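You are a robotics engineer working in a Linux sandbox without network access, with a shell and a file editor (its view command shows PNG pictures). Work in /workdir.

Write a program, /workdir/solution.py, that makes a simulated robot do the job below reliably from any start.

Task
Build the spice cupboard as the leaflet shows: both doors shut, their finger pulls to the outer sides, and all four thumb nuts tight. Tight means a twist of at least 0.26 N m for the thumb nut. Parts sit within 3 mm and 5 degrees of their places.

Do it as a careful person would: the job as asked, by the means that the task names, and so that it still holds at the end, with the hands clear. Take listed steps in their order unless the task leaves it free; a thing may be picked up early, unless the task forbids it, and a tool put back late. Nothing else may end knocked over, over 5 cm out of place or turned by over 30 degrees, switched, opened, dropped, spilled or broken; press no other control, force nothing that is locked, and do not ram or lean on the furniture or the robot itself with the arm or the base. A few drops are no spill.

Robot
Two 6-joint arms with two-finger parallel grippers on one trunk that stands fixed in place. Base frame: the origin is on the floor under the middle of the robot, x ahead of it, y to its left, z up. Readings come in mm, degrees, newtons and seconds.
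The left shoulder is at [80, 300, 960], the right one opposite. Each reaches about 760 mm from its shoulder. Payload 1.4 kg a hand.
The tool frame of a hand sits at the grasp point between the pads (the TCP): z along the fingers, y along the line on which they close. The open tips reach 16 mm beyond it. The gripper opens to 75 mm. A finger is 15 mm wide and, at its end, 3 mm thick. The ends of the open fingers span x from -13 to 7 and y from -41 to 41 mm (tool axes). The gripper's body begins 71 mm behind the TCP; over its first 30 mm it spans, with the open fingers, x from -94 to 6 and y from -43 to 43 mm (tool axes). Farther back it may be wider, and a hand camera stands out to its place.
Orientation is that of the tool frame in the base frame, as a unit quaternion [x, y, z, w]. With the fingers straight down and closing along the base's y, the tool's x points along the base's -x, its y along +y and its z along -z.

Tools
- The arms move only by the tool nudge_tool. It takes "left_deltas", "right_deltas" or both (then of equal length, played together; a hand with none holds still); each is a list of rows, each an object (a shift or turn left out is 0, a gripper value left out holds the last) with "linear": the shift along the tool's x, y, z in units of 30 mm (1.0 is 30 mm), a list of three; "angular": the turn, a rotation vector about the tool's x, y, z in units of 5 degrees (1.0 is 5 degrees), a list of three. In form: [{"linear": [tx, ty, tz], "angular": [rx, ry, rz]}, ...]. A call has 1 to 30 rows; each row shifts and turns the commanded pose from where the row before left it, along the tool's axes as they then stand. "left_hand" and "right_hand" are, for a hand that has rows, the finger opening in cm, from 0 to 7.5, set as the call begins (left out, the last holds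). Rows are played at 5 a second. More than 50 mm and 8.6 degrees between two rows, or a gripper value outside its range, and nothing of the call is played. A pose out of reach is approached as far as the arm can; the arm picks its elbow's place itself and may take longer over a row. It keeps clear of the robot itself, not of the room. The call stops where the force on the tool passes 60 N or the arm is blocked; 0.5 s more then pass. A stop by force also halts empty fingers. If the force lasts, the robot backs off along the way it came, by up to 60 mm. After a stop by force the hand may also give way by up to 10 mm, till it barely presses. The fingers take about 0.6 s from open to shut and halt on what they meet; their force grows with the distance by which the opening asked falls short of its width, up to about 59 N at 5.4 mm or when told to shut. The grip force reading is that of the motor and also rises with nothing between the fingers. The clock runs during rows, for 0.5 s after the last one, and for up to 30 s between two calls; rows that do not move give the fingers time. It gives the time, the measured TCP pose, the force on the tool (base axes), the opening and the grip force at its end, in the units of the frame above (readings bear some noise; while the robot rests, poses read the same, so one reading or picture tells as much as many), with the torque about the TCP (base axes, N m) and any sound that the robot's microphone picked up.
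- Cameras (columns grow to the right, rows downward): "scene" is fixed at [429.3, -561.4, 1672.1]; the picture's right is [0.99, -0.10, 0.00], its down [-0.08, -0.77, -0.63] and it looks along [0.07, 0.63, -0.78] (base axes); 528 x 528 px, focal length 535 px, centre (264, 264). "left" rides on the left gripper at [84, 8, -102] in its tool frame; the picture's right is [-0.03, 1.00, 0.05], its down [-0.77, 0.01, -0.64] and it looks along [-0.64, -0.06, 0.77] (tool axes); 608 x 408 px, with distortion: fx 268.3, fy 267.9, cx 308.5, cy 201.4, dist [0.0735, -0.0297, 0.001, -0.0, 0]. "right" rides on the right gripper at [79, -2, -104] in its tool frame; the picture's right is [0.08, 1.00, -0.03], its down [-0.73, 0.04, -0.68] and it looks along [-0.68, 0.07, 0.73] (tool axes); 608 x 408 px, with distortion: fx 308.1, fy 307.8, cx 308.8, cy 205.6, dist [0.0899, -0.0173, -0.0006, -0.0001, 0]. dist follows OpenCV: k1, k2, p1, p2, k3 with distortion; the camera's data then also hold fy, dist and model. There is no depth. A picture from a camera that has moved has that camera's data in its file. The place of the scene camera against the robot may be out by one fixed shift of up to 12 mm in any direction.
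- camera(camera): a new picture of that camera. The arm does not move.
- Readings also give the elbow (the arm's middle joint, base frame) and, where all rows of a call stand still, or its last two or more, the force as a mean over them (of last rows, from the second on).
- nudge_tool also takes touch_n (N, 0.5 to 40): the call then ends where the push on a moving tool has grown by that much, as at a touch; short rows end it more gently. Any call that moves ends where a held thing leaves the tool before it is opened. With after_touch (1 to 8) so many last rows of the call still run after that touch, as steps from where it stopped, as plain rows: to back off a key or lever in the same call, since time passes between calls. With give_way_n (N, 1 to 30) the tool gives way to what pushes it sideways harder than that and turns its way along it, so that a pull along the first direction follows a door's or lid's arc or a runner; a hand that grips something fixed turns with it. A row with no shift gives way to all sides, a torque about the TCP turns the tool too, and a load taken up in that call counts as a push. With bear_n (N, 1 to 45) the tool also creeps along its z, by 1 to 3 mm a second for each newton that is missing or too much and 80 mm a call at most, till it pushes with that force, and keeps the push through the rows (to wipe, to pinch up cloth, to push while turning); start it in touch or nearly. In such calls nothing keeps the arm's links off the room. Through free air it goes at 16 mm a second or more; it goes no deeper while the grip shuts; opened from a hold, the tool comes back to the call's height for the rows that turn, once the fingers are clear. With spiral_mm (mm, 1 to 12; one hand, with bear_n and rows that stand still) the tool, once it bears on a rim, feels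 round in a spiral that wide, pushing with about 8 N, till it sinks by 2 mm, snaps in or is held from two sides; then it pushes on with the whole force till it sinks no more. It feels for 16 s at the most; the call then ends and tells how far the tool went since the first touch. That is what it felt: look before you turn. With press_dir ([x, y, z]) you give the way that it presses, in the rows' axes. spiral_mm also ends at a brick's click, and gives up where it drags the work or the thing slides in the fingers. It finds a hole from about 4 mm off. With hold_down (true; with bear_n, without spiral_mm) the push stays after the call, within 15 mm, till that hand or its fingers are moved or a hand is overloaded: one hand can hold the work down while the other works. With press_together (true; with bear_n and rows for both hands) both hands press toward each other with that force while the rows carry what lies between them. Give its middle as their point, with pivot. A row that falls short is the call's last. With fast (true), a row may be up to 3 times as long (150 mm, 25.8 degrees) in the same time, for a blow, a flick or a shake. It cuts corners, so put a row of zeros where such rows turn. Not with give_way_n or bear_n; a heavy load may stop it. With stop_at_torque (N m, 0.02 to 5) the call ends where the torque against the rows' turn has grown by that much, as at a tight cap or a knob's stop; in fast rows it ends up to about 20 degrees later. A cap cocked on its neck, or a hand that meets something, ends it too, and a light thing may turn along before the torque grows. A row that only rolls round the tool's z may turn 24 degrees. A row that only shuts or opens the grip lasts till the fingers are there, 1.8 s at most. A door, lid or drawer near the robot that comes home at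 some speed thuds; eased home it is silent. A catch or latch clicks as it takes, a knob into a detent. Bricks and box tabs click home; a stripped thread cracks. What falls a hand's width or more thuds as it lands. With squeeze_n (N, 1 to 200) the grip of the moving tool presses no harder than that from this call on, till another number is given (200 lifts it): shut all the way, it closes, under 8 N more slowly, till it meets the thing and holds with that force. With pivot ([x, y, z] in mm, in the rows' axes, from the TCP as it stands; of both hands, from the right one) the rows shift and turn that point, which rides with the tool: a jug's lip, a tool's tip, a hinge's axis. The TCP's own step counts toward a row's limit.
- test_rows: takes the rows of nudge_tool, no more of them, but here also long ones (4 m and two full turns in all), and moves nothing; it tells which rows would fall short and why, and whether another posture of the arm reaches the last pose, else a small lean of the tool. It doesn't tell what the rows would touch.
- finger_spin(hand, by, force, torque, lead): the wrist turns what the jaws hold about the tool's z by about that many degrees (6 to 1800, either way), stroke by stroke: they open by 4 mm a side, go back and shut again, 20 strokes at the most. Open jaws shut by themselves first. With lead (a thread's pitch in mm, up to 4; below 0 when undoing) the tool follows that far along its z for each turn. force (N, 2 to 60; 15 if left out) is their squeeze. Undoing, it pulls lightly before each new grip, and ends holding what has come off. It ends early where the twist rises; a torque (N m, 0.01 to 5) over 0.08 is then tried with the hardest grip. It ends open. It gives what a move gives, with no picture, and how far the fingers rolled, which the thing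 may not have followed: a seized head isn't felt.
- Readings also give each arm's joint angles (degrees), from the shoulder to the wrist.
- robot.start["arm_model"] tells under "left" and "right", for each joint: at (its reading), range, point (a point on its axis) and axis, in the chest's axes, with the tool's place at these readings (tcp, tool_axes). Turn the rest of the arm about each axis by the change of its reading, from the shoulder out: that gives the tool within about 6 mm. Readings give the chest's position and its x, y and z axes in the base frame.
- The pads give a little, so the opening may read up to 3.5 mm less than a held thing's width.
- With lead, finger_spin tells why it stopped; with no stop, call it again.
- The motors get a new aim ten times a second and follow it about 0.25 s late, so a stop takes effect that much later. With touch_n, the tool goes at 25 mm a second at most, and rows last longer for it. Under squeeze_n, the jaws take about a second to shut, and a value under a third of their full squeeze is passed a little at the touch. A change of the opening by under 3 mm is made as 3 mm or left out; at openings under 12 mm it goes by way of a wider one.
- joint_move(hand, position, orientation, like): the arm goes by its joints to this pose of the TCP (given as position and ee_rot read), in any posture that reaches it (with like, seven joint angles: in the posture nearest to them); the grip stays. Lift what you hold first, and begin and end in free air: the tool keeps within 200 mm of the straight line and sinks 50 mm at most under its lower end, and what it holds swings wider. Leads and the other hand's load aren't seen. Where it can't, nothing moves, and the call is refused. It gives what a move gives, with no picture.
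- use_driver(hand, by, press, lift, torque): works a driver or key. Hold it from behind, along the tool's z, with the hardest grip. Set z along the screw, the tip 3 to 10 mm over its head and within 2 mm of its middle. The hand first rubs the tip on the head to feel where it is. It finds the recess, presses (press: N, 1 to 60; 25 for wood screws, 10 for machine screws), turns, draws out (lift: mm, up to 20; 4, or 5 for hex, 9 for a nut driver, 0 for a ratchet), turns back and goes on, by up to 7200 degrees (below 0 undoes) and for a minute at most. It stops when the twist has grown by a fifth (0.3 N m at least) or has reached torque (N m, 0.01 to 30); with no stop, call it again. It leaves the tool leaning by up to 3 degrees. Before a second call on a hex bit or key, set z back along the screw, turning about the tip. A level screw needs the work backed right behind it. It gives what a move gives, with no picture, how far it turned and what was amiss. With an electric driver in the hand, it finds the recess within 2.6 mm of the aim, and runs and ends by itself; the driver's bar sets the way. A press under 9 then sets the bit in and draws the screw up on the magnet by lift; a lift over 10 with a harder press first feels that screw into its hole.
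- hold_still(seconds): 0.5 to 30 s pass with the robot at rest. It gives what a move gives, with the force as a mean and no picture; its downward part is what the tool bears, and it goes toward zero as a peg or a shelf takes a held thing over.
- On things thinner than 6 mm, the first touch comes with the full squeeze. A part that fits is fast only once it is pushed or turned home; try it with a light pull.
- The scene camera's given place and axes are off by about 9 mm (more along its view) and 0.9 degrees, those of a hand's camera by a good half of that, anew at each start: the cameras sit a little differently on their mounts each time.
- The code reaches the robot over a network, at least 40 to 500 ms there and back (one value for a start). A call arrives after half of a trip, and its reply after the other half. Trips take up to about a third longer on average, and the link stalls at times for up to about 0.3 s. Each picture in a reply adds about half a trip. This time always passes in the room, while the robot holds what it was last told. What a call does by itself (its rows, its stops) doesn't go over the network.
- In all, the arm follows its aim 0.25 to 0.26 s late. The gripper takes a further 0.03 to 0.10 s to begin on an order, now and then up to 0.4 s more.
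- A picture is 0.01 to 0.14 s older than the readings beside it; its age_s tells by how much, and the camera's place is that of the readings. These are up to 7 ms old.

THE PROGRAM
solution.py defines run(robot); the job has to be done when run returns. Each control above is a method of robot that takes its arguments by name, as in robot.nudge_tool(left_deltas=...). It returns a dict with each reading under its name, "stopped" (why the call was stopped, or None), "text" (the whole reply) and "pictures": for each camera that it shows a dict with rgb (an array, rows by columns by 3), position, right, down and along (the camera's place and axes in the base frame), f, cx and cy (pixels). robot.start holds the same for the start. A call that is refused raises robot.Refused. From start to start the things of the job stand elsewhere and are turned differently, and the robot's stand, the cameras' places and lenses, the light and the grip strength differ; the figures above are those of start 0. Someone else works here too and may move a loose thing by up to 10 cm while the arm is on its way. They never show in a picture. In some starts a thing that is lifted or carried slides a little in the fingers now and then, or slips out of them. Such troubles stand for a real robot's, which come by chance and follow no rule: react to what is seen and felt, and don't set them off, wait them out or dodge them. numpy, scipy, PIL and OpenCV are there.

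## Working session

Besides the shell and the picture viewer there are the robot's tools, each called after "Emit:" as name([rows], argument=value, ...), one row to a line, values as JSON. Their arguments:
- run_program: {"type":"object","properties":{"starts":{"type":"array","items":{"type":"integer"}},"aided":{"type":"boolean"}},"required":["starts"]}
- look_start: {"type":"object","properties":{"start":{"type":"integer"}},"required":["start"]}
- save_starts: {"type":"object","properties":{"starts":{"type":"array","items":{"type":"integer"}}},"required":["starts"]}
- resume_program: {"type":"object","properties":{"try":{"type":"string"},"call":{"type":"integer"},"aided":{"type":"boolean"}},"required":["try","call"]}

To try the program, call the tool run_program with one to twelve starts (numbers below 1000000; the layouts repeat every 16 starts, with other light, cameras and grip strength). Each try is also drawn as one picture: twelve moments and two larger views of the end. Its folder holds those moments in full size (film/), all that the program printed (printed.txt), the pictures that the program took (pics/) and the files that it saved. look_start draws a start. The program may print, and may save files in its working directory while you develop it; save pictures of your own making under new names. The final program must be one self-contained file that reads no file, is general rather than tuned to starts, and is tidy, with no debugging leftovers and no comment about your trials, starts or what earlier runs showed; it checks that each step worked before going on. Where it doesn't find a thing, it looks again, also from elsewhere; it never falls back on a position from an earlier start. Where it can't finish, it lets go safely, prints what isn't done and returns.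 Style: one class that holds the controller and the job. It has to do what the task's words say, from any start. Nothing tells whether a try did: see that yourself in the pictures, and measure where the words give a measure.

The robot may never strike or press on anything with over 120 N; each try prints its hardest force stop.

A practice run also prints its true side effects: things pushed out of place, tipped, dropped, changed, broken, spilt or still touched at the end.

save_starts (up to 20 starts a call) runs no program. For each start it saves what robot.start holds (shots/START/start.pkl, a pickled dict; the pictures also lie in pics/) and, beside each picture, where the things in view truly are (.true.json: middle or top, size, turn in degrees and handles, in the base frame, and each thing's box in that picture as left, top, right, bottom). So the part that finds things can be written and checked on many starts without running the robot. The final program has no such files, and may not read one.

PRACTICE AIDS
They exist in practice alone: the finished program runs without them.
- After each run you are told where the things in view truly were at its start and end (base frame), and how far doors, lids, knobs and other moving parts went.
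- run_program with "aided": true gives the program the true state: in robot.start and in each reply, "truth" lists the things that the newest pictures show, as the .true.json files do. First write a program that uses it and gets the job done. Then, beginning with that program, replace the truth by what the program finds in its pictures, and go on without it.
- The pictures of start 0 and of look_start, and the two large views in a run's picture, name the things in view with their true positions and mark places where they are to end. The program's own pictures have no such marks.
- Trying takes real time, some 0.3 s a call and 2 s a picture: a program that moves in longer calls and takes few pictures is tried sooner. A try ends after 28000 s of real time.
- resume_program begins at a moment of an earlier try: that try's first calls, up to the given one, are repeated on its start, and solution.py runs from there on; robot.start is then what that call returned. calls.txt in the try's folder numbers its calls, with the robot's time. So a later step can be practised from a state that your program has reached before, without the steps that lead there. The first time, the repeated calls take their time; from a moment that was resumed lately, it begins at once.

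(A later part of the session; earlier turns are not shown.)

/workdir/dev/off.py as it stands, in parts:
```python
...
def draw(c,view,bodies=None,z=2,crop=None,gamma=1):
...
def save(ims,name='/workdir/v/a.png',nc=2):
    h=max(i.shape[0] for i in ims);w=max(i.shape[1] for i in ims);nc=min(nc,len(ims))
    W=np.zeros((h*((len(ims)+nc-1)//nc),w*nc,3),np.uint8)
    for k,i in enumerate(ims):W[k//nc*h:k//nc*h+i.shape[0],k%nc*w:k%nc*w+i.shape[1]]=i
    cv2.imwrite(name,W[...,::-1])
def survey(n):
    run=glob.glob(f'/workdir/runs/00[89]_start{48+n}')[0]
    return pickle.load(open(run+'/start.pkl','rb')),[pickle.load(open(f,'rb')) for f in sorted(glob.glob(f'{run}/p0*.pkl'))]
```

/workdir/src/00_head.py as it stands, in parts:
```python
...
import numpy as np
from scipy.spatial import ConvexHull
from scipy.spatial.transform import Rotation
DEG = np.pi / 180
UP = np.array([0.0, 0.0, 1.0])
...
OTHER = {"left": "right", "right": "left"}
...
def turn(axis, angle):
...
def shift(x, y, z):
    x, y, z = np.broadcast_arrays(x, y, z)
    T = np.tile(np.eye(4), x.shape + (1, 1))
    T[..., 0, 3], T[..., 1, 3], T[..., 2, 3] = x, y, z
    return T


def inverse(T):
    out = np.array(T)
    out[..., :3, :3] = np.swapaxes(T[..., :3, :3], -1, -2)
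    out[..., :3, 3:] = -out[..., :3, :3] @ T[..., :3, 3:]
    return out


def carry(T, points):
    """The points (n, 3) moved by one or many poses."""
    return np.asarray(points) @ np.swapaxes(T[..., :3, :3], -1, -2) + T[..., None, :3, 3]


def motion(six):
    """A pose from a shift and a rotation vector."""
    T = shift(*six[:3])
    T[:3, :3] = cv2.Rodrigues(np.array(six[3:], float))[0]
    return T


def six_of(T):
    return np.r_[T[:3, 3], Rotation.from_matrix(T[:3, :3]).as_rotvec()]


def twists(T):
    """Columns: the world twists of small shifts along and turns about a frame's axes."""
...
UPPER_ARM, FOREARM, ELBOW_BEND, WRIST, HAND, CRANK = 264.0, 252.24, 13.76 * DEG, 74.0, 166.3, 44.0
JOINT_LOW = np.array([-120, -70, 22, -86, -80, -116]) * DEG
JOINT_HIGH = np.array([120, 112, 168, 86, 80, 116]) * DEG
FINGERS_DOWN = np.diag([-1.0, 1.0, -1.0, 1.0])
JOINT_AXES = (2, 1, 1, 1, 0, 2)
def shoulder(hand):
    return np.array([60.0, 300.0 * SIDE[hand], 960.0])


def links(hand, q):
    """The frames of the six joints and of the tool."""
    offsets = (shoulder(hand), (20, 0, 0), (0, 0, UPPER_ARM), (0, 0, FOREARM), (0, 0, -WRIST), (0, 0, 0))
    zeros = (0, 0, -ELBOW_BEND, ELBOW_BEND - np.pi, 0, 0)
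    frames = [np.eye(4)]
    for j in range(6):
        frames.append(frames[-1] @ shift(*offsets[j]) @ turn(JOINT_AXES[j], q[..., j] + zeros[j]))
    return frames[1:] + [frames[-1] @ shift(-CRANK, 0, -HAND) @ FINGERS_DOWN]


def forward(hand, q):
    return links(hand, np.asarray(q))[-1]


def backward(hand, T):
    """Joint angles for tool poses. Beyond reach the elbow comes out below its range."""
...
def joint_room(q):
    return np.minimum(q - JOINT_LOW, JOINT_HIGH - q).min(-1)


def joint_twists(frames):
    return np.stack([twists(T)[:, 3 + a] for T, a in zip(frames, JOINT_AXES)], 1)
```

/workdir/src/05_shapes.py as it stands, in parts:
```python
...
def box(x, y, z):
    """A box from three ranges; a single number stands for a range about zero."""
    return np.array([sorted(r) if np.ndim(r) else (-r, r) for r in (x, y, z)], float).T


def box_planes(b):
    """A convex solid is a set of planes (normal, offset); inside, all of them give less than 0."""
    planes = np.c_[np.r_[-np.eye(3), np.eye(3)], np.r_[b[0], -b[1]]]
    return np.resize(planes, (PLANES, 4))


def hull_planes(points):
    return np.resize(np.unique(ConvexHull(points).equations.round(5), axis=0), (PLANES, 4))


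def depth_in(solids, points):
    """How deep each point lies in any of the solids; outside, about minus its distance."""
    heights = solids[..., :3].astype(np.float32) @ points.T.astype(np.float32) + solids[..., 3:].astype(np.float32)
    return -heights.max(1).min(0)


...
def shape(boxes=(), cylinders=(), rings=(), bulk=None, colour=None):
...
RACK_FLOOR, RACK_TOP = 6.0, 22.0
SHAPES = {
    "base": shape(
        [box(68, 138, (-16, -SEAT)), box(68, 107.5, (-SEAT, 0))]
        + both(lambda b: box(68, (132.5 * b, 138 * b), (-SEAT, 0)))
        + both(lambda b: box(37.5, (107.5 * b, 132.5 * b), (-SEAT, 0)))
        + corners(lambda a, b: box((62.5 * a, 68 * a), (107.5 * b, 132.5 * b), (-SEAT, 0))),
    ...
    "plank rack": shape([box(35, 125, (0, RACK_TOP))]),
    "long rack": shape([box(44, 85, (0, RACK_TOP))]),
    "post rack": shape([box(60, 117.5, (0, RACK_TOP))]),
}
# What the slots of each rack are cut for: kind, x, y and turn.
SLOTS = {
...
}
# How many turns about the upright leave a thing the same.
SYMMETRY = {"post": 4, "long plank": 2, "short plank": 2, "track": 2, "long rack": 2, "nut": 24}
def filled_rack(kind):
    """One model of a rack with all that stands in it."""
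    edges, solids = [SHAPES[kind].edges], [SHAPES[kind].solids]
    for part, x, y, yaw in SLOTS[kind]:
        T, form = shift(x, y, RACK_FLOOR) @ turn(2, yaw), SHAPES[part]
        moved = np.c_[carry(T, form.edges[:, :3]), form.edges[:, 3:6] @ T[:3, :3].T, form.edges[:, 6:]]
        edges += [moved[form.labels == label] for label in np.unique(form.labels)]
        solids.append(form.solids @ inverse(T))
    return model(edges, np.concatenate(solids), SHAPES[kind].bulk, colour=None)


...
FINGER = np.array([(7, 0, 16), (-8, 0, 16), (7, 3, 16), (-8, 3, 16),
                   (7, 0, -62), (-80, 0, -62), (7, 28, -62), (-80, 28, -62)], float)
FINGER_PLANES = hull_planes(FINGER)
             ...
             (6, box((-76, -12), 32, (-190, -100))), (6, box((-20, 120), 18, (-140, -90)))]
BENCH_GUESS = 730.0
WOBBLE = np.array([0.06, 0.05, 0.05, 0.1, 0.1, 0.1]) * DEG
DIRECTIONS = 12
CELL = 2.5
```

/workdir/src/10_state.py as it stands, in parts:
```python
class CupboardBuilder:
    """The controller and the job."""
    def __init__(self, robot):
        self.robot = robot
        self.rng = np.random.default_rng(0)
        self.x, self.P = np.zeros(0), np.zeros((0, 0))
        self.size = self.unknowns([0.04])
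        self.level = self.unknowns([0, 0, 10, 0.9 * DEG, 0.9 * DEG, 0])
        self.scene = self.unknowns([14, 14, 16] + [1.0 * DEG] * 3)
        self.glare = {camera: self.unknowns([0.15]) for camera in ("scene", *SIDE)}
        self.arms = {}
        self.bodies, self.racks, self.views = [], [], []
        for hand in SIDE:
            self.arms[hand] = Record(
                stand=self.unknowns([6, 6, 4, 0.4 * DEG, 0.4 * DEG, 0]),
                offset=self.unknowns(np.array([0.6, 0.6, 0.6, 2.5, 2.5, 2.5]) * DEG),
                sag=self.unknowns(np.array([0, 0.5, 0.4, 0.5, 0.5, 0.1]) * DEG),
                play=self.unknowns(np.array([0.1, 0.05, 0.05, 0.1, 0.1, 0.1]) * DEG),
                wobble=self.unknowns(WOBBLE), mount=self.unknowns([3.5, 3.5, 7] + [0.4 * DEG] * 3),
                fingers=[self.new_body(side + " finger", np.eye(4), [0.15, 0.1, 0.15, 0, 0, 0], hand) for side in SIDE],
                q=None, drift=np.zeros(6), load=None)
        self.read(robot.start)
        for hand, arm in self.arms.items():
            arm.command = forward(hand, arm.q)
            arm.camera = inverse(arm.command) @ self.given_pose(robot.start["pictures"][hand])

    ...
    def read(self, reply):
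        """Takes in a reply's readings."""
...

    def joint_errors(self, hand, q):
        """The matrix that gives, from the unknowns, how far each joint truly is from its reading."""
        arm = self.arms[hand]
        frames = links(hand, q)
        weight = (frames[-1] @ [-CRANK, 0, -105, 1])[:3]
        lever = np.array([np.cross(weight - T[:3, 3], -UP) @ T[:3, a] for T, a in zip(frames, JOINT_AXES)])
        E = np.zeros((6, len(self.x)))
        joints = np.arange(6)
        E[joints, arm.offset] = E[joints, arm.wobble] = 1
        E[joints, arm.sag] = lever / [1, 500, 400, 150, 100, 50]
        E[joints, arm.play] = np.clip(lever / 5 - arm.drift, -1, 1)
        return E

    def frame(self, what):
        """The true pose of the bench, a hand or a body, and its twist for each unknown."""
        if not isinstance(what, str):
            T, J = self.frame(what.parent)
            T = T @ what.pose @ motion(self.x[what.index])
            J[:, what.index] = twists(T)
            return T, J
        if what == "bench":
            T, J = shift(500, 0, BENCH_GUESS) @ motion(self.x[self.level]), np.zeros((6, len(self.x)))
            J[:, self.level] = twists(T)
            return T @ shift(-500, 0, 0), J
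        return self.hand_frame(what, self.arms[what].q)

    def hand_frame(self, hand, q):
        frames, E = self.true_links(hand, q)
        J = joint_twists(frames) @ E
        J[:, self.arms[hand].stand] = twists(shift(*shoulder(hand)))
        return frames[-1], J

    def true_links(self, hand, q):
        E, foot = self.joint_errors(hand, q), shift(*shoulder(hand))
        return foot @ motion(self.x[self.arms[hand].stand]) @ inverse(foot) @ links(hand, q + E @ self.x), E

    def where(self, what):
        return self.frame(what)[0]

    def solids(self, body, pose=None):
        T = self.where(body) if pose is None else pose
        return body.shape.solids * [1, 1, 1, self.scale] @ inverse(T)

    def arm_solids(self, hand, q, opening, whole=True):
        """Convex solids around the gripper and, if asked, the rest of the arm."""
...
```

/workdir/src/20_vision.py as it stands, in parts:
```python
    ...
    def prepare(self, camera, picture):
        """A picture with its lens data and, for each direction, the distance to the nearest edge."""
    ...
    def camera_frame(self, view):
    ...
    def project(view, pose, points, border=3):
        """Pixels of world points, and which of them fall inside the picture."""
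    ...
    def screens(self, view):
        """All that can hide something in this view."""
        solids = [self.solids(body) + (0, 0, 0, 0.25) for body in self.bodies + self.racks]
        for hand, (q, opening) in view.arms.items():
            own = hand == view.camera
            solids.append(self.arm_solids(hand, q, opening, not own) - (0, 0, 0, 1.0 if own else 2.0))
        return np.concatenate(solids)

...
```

View /workdir/v/a.png

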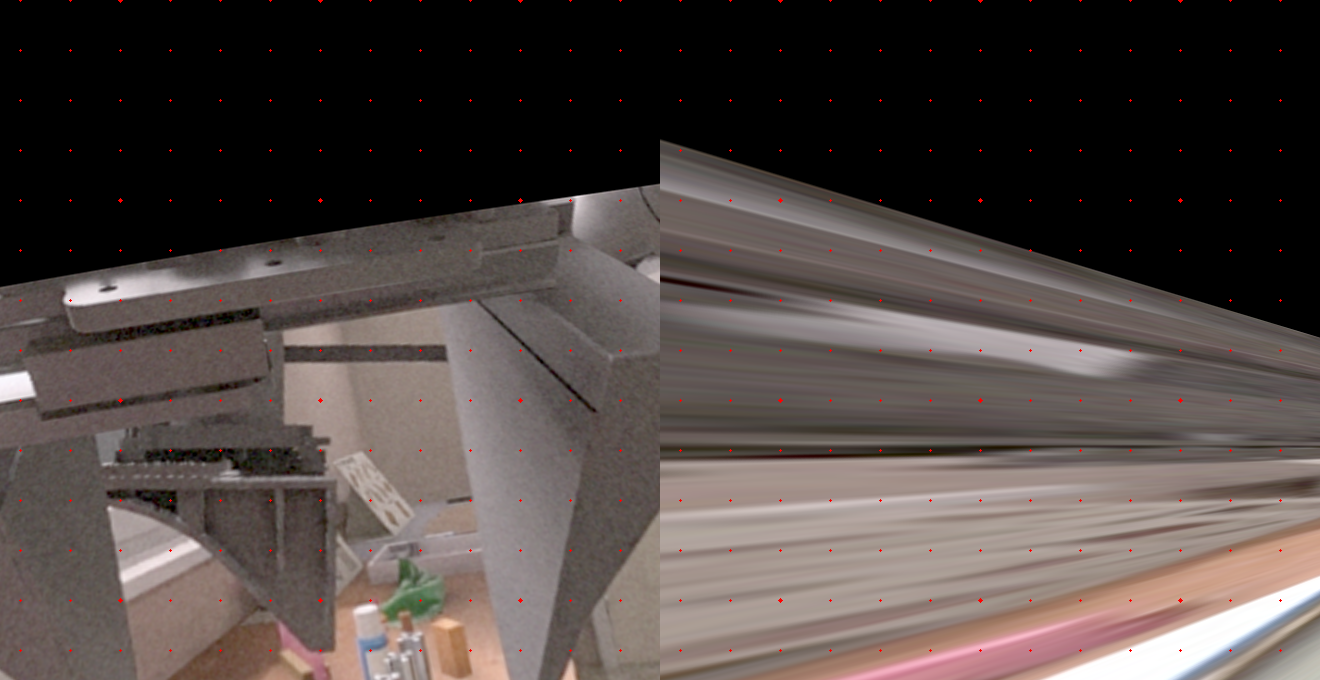

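```bash
cd /workdir && python - <<'E'
p='src/00_head.py';s=open(p).read()
s=s.replace("JOINT_LOW = np.array([-120, -70, 22, -86, -80, -116])","JOINT_LOW = np.array([-100, -65, 29, -84, -76, -114])").replace("JOINT_HIGH = np.array([120, 112, 168, 86, 80, 116])","JOINT_HIGH = np.array([100, 110, 160, 85, 76, 114])")
s=s.replace("    return frames[1:] + [frames[-1] @ shift(-CRANK, 0, -HAND) @ FINGERS_DOWN]","    return np.array(frames[1:] + [frames[-1] @ shift(-CRANK, 0, -HAND) @ FINGERS_DOWN])")
open(p,'w').write(s)

p='src/05_shapes.py';s=open(p).read()
s=s.replace('box(44, 85, (0, RACK_TOP))','box(42, 80, (0, RACK_TOP))')
a=s.index("# What the slots");b=s.index("# How many turns")
s=s[:a]+'''# What the slots of each rack are cut for, and how it stands there.
SLOTS = {
    "plank rack": [("short plank", shift(0, y, RACK_FLOOR) @ turn(2, np.pi / 2)) for y in (-105, -63, -21, 21)]
    + [("door", shift(0, y, RACK_FLOOR) @ turn(2, np.pi / 2) @ turn(1, 2.8 * DEG)) for y in (63, 105)],
    "long rack": [("long plank", shift(x, 0, RACK_FLOOR)) for x in (-22, 22)],
    "post rack": [("post", shift(32.3, y, RACK_FLOOR)) for y in (-87, -29, 29, 87)],
}
'''+s[b:]
s=s.replace('''    for part, x, y, yaw in SLOTS[kind]:
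        T, form = shift(x, y, RACK_FLOOR) @ turn(2, yaw), SHAPES[part]
''','''    for part, T in SLOTS[kind]:
        form = SHAPES[part]
''')
s=s.replace('''def hull_planes(''','''def box_corners(b):
    return np.array(list(itertools.product(*b.T)))


def beads(b, radius, spacing):
    """Balls (middle, radius) that line a box from inside."""
    inset = np.minimum(radius, (b[1] - b[0]) / 2)
    low, high = b[0] + inset, b[1] - inset
    points = np.array(list(itertools.product(*map(np.linspace, low, high, 1 + np.ceil((high - low) / spacing).astype(int)))))
    points = points[((points == low) | (points == high)).any(1)]
    return np.c_[points, np.full(len(points), radius)]


def hull_planes(''')
a=s.index("PALM = ");b=s.index("BENCH_GUESS")
s=s[:a]+'''

def finger_beads():
    """Points on a finger, each with the distance that it is to keep from things."""
    rows = []
    for z in (16, 11, 5, -2, -10, -18, -26, -34, -42, -50, -60):
        back = np.interp(-z, (-16, -8, 28, 42, 50, 60), (-8, -13, -44, -62, -85, -94))
        thick = np.interp(-z, (-16, 11, 18, 50, 60), (2.8, 7.4, 10.2, 23.5, 27))
        for x in np.linspace(6.5, back, 2 + int(-back / (9 if z > -30 else 13))):
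            rows += [(x, 0, z, 1.2), (x, thick, z, 1.2 + (16 - z) / 25)]
        if thick > 12:
            rows += [(x, thick / 2, z, 3) for x in (6.5, back)]
    return np.array(rows)


FINGER_BEADS = finger_beads()
PALM = box((-95, 8), 44, (-98, -57))
CAMERA_BOX = box(23, 23, (-34, 2))
HAND_BOXES = [PALM, box((-76, -12), 32, (-200, -98)), box((-12, 80), 12, (-134, -114))]
ARM_BOXES = [(1, box(38, 38, (-40, 300))), (2, box((-30, 75), 38, (-30, 280))), (3, box((-30, 85), 35, (-105, 30)))]
TRUNK = box((-400, 135), 400, (0, 895))
'''+s[b:]
open(p,'w').write(s)

p='src/10_state.py';s=open(p).read()
a=s.index("    def joint_errors");b=s.index("    def frame(")
s=s[:a]+'''    def error_terms(self, hand, q):
        """How far each joint truly is from its reading: factors, and the unknowns that they go with."""
        arm, frames = self.arms[hand], links(hand, q)
        weight = (frames[-1] @ [-CRANK, 0, -105, 1])[:3]
        lever = (np.cross(UP, weight - frames[:6, :3, 3]) * frames[range(6), :3, JOINT_AXES]).sum(1)
        factors = [np.ones(6), np.ones(6), lever / [1, 500, 400, 150, 100, 50], np.clip(lever / 5 - arm.drift, -1, 1)]
        return np.array(factors), np.array([arm.offset, arm.wobble, arm.sag, arm.play])

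    def joint_error(self, hand, q):
        factors, index = self.error_terms(hand, q)
        return (factors * self.x[index]).sum(0)

    def joints(self, hand):
        """The true joint angles."""
        return self.arms[hand].q + self.joint_error(hand, self.arms[hand].q)

    def stand(self, hand):
        foot = shift(*shoulder(hand))
        return foot @ motion(self.x[self.arms[hand].stand]) @ inverse(foot)

'''+s[b:]
a=s.index("    def hand_frame");b=s.index("    def where(")
s=s[:a]+'''    def hand_frame(self, hand, q):
        factors, index = self.error_terms(hand, q)
        frames = self.stand(hand) @ links(hand, q + (factors * self.x[index]).sum(0))
        J = np.zeros((6, len(self.x)))
        J[:, index] = joint_twists(frames)[:, None] * factors
        J[:, self.arms[hand].stand] = twists(shift(*shoulder(hand)))
        return frames[-1], J

'''+s[b:]
a=s.index("    def solids(")
s=s[:a]+'''    def sized(self, T):
        """A pose between drawn parts at their true size."""
        T = np.array(T)
        T[..., :3, 3] *= self.scale
        return T

    def middle(self, body):
        return carry(self.where(body), [body.shape.middle * self.scale])[0]

    def solids(self, body):
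        return body.shape.solids * (1, 1, 1, self.scale) @ inverse(self.where(body))

    def lens_pose(self, hand):
        return self.arms[hand].camera @ motion(self.x[self.arms[hand].mount])

    def hand_blocks(self, hand, tool, opening):
        """The gripper as convex blocks, each a pair of planes and corners; first what its own camera sees."""
        fingers = [tool @ np.diag([1, side, 1, 1]) @ shift(0, opening / 2, 0) for side in (1, -1)]
        return ([(FINGER_PLANES @ inverse(T), carry(T, FINGER)) for T in fingers]
                + [block(b, tool) for b in [box((-95, 8), opening / 2 + 28, (-70, -55))] + HAND_BOXES]
                + [block(CAMERA_BOX, tool @ self.lens_pose(hand))])

    def arm_blocks(self, hand, q, opening):
        frames = self.stand(hand) @ links(hand, q)
        return self.hand_blocks(hand, frames[6], opening) + [block(b, frames[j]) for j, b in ARM_BOXES]

'''
s=s.replace("q=None, drift=np.zeros(6), load=None)","q=None, drift=np.zeros(6), slack=np.zeros(6), load=None)")
open(p,'w').write(s)
p='src/05_shapes.py';s=open(p).read()
s=s.replace('''def beads(''','''def block(b, pose):
    return box_planes(b) @ inverse(pose), carry(pose, box_corners(b))


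def beads(''',1)
open(p,'w').write(s)
p='src/20_vision.py';s=open(p).read()
s=s.replace('''            own = hand == view.camera
            solids.append(self.arm_solids(hand, q, opening, not own) - (0, 0, 0, 1.0 if own else 2.0))
''','''            planes = np.array([b[0] for b in self.arm_blocks(hand, q + self.joint_error(hand, q), opening)])
            solids.append(planes[:4] - (0, 0, 0, 0.5) if hand == view.camera else planes - (0, 0, 0, 1.5))
''')
open(p,'w').write(s)
E
cat > src/30_motion.py <<'E'
    # ------------------------------------------------------------ keeping clear

    def reach(self, hand, tools):
        """True joint angles for tool poses, and how far they are inside their ranges."""
        q = backward(hand, inverse(self.stand(hand)) @ tools)
        return q, joint_room(q - self.x[self.arms[hand].offset])

    def blocks(self, body, pose=None):
        return [block(b * self.scale, self.where(body) if pose is None else pose) for b in body.shape.bulk]

    def obstacles(self, *but):
        """All that stands still, as convex blocks."""
        found = [block(box((0, 1500), 1500, (-60, 0)), self.where("bench")), block(TRUNK, np.eye(4))] + self.unseen
        for body in self.bodies + self.racks:
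            if not any(body is b for b in but) and not any(body is arm.load for arm in self.arms.values()):
                found += self.blocks(body)
        return found

    def other_arm(self, hand):
        other = self.arms[OTHER[hand]]
        load = self.blocks(other.load) if other.load else []
        return self.arm_blocks(OTHER[hand], self.joints(OTHER[hand]), other.opening) + load

    def hand_beads(self, hand, opening):
        finger = FINGER_BEADS + (0, opening / 2, 0, 0)
        camera = np.c_[carry(self.lens_pose(hand), CAMERA_BEADS[:, :3]), CAMERA_BEADS[:, 3]]
        return np.r_[finger, finger * (1, -1, 1, 1), HAND_BEADS, camera]

    def body_beads(self, body):
        return np.concatenate([beads(b * self.scale, 0.0, 14.0) for b in body.shape.bulk])

    @staticmethod
    def gap(balls, poses, obstacles, most=25.0):
        """For each pose of a set of balls, their least distance from the obstacles."""
        least = np.full(len(poses), most)
        for first in range(0, len(poses), 400):
            T = poses[first:first + 400].astype(np.float32)
            points = T[:, :3, :3] @ balls[:, :3].T.astype(np.float32) + T[:, :3, 3:]
            low, high, extra = points.min(2), points.max(2), most + balls[:, 3].max()
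            for planes, tips in obstacles:
                start, end = tips.min(0) - extra, tips.max(0) + extra
                rows = np.flatnonzero(((high > start) & (low < end)).all(1) & (least[first:first + 400] > -15))
                if len(rows):
                    near = points[rows]
                    i, j = np.nonzero(((near > start[:, None]) & (near < end[:, None])).all(1))
                    np.minimum.at(least, first + rows[i], -depth_in(planes[None], near[i, :, j]) - balls[j, 3])
        return least

    def clearance(self, hand, q, opening, obstacles, load=None, most=25.0):
        """For each row of joint angles, how far the arm and its load stay from the obstacles."""
        frames = self.stand(hand) @ links(hand, q)
        least = self.gap(self.hand_beads(hand, opening), frames[6], obstacles, most)
        for j, balls in ARM_BEADS:
            least = np.minimum(least, self.gap(balls, frames[j], obstacles, most))
        if load:
            poses = frames[6] @ inverse(self.where(hand)) @ self.where(load)
            own = [block(b, np.eye(4)) for j, b in ARM_BOXES]
            balls = self.body_beads(load)
            least = np.minimum(least, self.gap(balls, poses, obstacles, most))
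            for (j, _), limb in zip(ARM_BOXES, own):
                least = np.minimum(least, self.gap(balls[::3], inverse(frames[j]) @ poses, [limb], most))
        return least

    def route(self, hand, goal, opening):
        """Joint waypoints that lead clear of everything to the goal."""
        start, load = self.joints(hand), self.arms[hand].load
        obstacles = self.obstacles() + self.other_arm(hand)
        ends = np.array([start, goal])
        tight = np.minimum(self.clearance(hand, ends, opening, obstacles, load), 20) - 3

        def far(a, b):
            return np.linalg.norm((a - b) * LEVERS, axis=-1)

        def free(q):
            wanted = np.minimum(18, (tight + 0.08 * far(q[:, None], ends)).min(1))
            return self.clearance(hand, q, opening, obstacles, load) >= wanted

        known = {}

        def open_between(i, j):
            if (i, j) not in known:
                path = np.linspace(nodes[i], nodes[j], 3 + int(far(nodes[i], nodes[j]) / 12))[1:-1]
                known[i, j] = free(path[len(path) // 2 % 5::5]).all() and free(path).all()
            return known[i, j]

        nodes = ends
        if open_between(0, 1):
            return [goal]
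        tools = self.stand(hand) @ forward(hand, ends)
        ways = self.rng.uniform((-70, -50, 30), (30, 50, 200), (60, 3))
        nearby = self.reach(hand, shift(*ways.T)[:, None] @ tools)[0].reshape(-1, 6)
        between = start + self.rng.uniform(-0.2, 1.2, (400, 1)).clip(0, 1) * (goal - start)
        between += self.rng.normal((0, -20, 0, 0, 0, 0), (12, 16, 20, 20, 14, 20), (400, 6)) * DEG
        vias = np.clip(np.r_[nearby, between], *(np.array([JOINT_LOW, JOINT_HIGH]) + self.x[self.arms[hand].offset]))
        nodes = np.r_[ends, vias[free(vias)][:130]]
        cost = far(nodes[:, None], nodes) + 40
        for _ in range(500):
            before = dijkstra(cost, indices=0, return_predecessors=True)[1]
            if before[1] < 0:
                break
            chain = [1]
            while chain[0]:
                chain.insert(0, before[chain[0]])
            shut = next((pair for pair in zip(chain, chain[1:]) if not open_between(*pair)), None)
            if shut is None:
                return list(nodes[chain[1:]])
            cost[shut] = 0
            cost[:, max(shut)] *= 1.15
        raise Trouble(f"no clear way for the {hand} arm")

    # ------------------------------------------------------------ moving

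    def drive(self, hand, path, stride=40.0, opening=None, rest=1, loose=True, **options):
        """Follows true joint angles. Each joint is aimed a little ahead, for its friction.

        Where the move ends loose in the air, the next one counts from where the arm has got to."""
        arm = self.arms[hand]
        poses, before, last = [arm.command], self.joints(hand), backward(hand, arm.command)
        for q in path:
            arm.slack = np.where(np.abs(q - before) > 0.03 * DEG, np.sign(q - before) * SLACK, arm.slack)
            aim = q - self.joint_error(hand, q) + arm.slack
            for n in itertools.count(1):
                T = np.r_[poses[-1:], forward(hand, np.linspace(last, aim, n + 1)[1:])]
                steps = inverse(T[:-1]) @ T[1:]
                turned = Rotation.from_matrix(steps[:, :3, :3]).magnitude().max()
                if np.linalg.norm(steps[:, :3, 3], axis=1).max() < stride and turned < 8.3 * DEG or n > 200:
                    break
            poses += list(T[1:])
            before, last = q, aim
        poses += poses[-1:] * rest
        if opening is not None:
            options[hand + "_hand"] = float(np.clip(opening, 0, 75)) / 10
        for first in range(0, len(poses) - 1, 30):
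            part = poses[first:first + 31]
            steps = [six_of(inverse(a) @ b) for a, b in zip(part, part[1:])]
            rows = [{"linear": (s[:3] / 30).tolist(), "angular": (s[3:] / (5 * DEG)).tolist()} for s in steps]
            self.read(self.robot.nudge_tool(**{hand + "_deltas": rows}, **options))
            arm.command = part[-1]
            cut_short = self.reply["stopped"] or any("out of reach" in key for key in self.reply)
            if cut_short:
                arm.slack = np.zeros(6)
                break
        if loose or cut_short:
            arm.command = forward(hand, arm.q + arm.slack)
        return not cut_short

    def travel(self, hand, goal, opening=None):
        """Takes an arm to these joint angles, around whatever is in the way."""
        widest = max(self.arms[hand].opening, opening or 0)
        for _ in range(3):
            if self.drive(hand, self.route(hand, goal, widest), opening=opening):
                return
            if np.abs((self.joints(hand) - goal) * LEVERS).max() < 15:
                return
        raise Trouble(f"the {hand} arm is held up")

    def glide(self, hand, tools, stride=12.0, **options):
        """Moves the tool in straight lines through these poses."""
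        path, T = [], self.where(hand)
        for goal in tools:
            six = six_of(inverse(T) @ goal)
            n = 1 + int(max(np.linalg.norm(six[:3]) / (0.8 * stride), np.linalg.norm(six[3:]) / (6 * DEG)))
            path += [T @ motion(six * (k + 1) / n) for k in range(n)]
            T = goal
        q = self.reach(hand, np.array(path))[0]
        limits = np.array([JOINT_LOW - JOINT_SPARE, JOINT_HIGH + JOINT_SPARE]) + self.x[self.arms[hand].offset]
        return self.drive(hand, np.clip(q, *limits), max(stride, 12.0), **options)

    def grip(self, hand, opening, rest=1, **options):
        self.drive(hand, [], opening=opening, rest=rest, loose=False, **options)

    def settle(self, hand, goal, what=None, points=((0, 0, 10),), within=0.6, tries=5):
        """Corrects the arm till these points of the tool, or of what it holds, are at the goal."""
        for left in range(tries, -1, -1):
            T = self.where(what or hand)
            miss = np.linalg.norm((carry(goal, points) - carry(T, points)) * (1, 1, 0.6), axis=1).max()
            if miss < within or not left:
                return miss
            self.glide(hand, [goal @ inverse(T) @ self.where(hand)])

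E
python - <<'E'
p='/workdir/src/05_shapes.py';s=open(p).read()
s=s.replace("TRUNK = ",'''CAMERA_BEADS = beads(CAMERA_BOX, 5, 14) + (0, 0, 0, 4)
HAND_BEADS = np.concatenate([beads(b, r, s) for b, r, s in zip(HAND_BOXES, (6, 16, 10), (16, 30, 16))]) + (0, 0, 0, 4)
ARM_BEADS = [(j, beads(b, 20, 45) + (0, 0, 0, 6)) for j, b in ARM_BOXES[1:]]
TRUNK = ''')
s=s.replace("CELL = 2.5\n",'''CELL = 2.5


class Trouble(Exception):
    """A step did not work out."""
''')
open(p,'w').write(s)
p='/workdir/src/00_head.py';s=open(p).read()
s=s.replace("from scipy.spatial import","from scipy.sparse.csgraph import dijkstra\nfrom scipy.spatial import")
s=s.replace("FINGERS_DOWN =","""JOINT_SPARE = np.array([5, 5, 9, 4, 8, 5]) * DEG
SLACK = np.array([0.1, 0.2, 0.18, 0.12, 0.15, 0.15]) * DEG
LEVERS = np.array([500, 450, 350, 260, 200, 130])
FINGERS_DOWN =""",1)
open(p,'w').write(s)
p='/workdir/src/10_state.py';s=open(p).read()
s=s.replace("self.bodies, self.racks, self.views = [], [], []","self.bodies, self.racks, self.views, self.unseen = [], [], [], []")
open(p,'w').write(s)
E
cat > t17.py <<'E'
import sys;sys.path.insert(0,'dev')
from off import *
def wire(c,v,im,blocks,z,col):
    C=c.camera_frame(v)[0]
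    for _,P in blocks:
        for i in range(8):
            for k in(1,2,4):
                if not i&k:
                    p,ok=c.project(v,C,np.linspace(P[i],P[i|k],30))
                    if ok.sum()>1:cv2.polylines(im,[((p[ok]+.5)*z).astype(np.int32)],False,col,1,cv2.LINE_AA)
if __name__=='__main__':
  ims=[]
  for n in(0,5,12):
    st,D=survey(n);c=CupboardBuilder(Record(start=st));v=c.prepare('scene',st['pictures']['scene']);im=draw(c,v,[],1.2,gamma=.6)
    wire(c,v,im,[block(box((-400,135),400,(893,895)),np.eye(4))]+c.arm_blocks('left',c.joints('left'),75),1.2,(255,0,0));ims.append(im)
  save(ims,nc=3)
E
python t17.py
```

```text
(no output)
```

View /workdir/v/a.png

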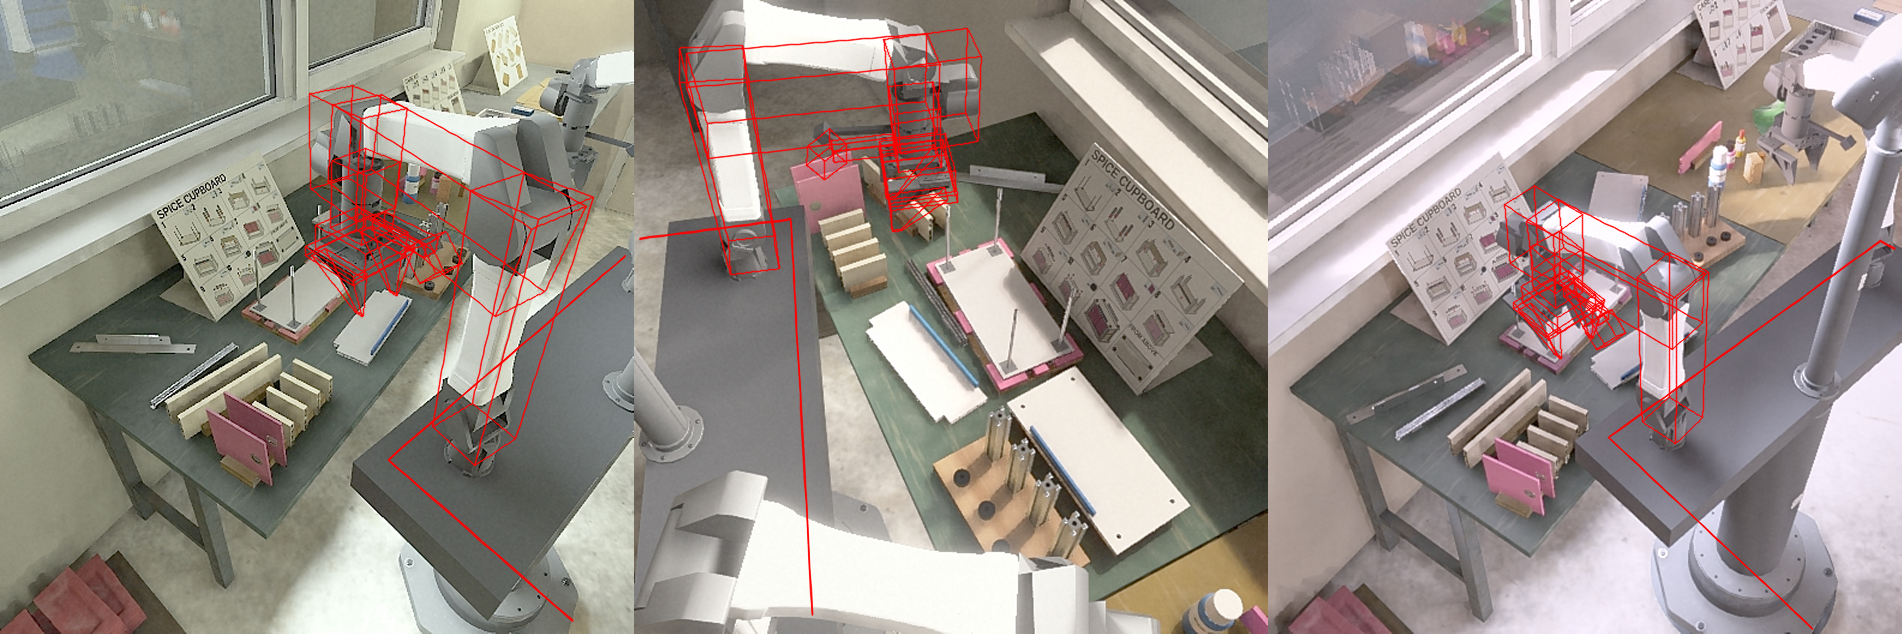

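```bash
cd /workdir && ls . dev src && wc -l src/*.py
```

```text
.:
dev
pics
runs
shots
solution.py
src
start0
t1.py
t10.py
t11.py
t12.py
t13.py
t14.py
t15.py
t16.py
t17.py
t2.py
t3.py
t4.py
t5.py
t6.py
t7.py
t8.py
t9.py
v

dev:
__pycache__
built.py
crop.py
kin.py
mont.py
off.py

src:
00_head.py
05_shapes.py
10_state.py
20_vision.py
25_find.py
30_motion.py
  138 src/00_head.py
  207 src/05_shapes.py
  160 src/10_state.py
  241 src/20_vision.py
  112 src/25_find.py
  180 src/30_motion.py
 1038 total
```

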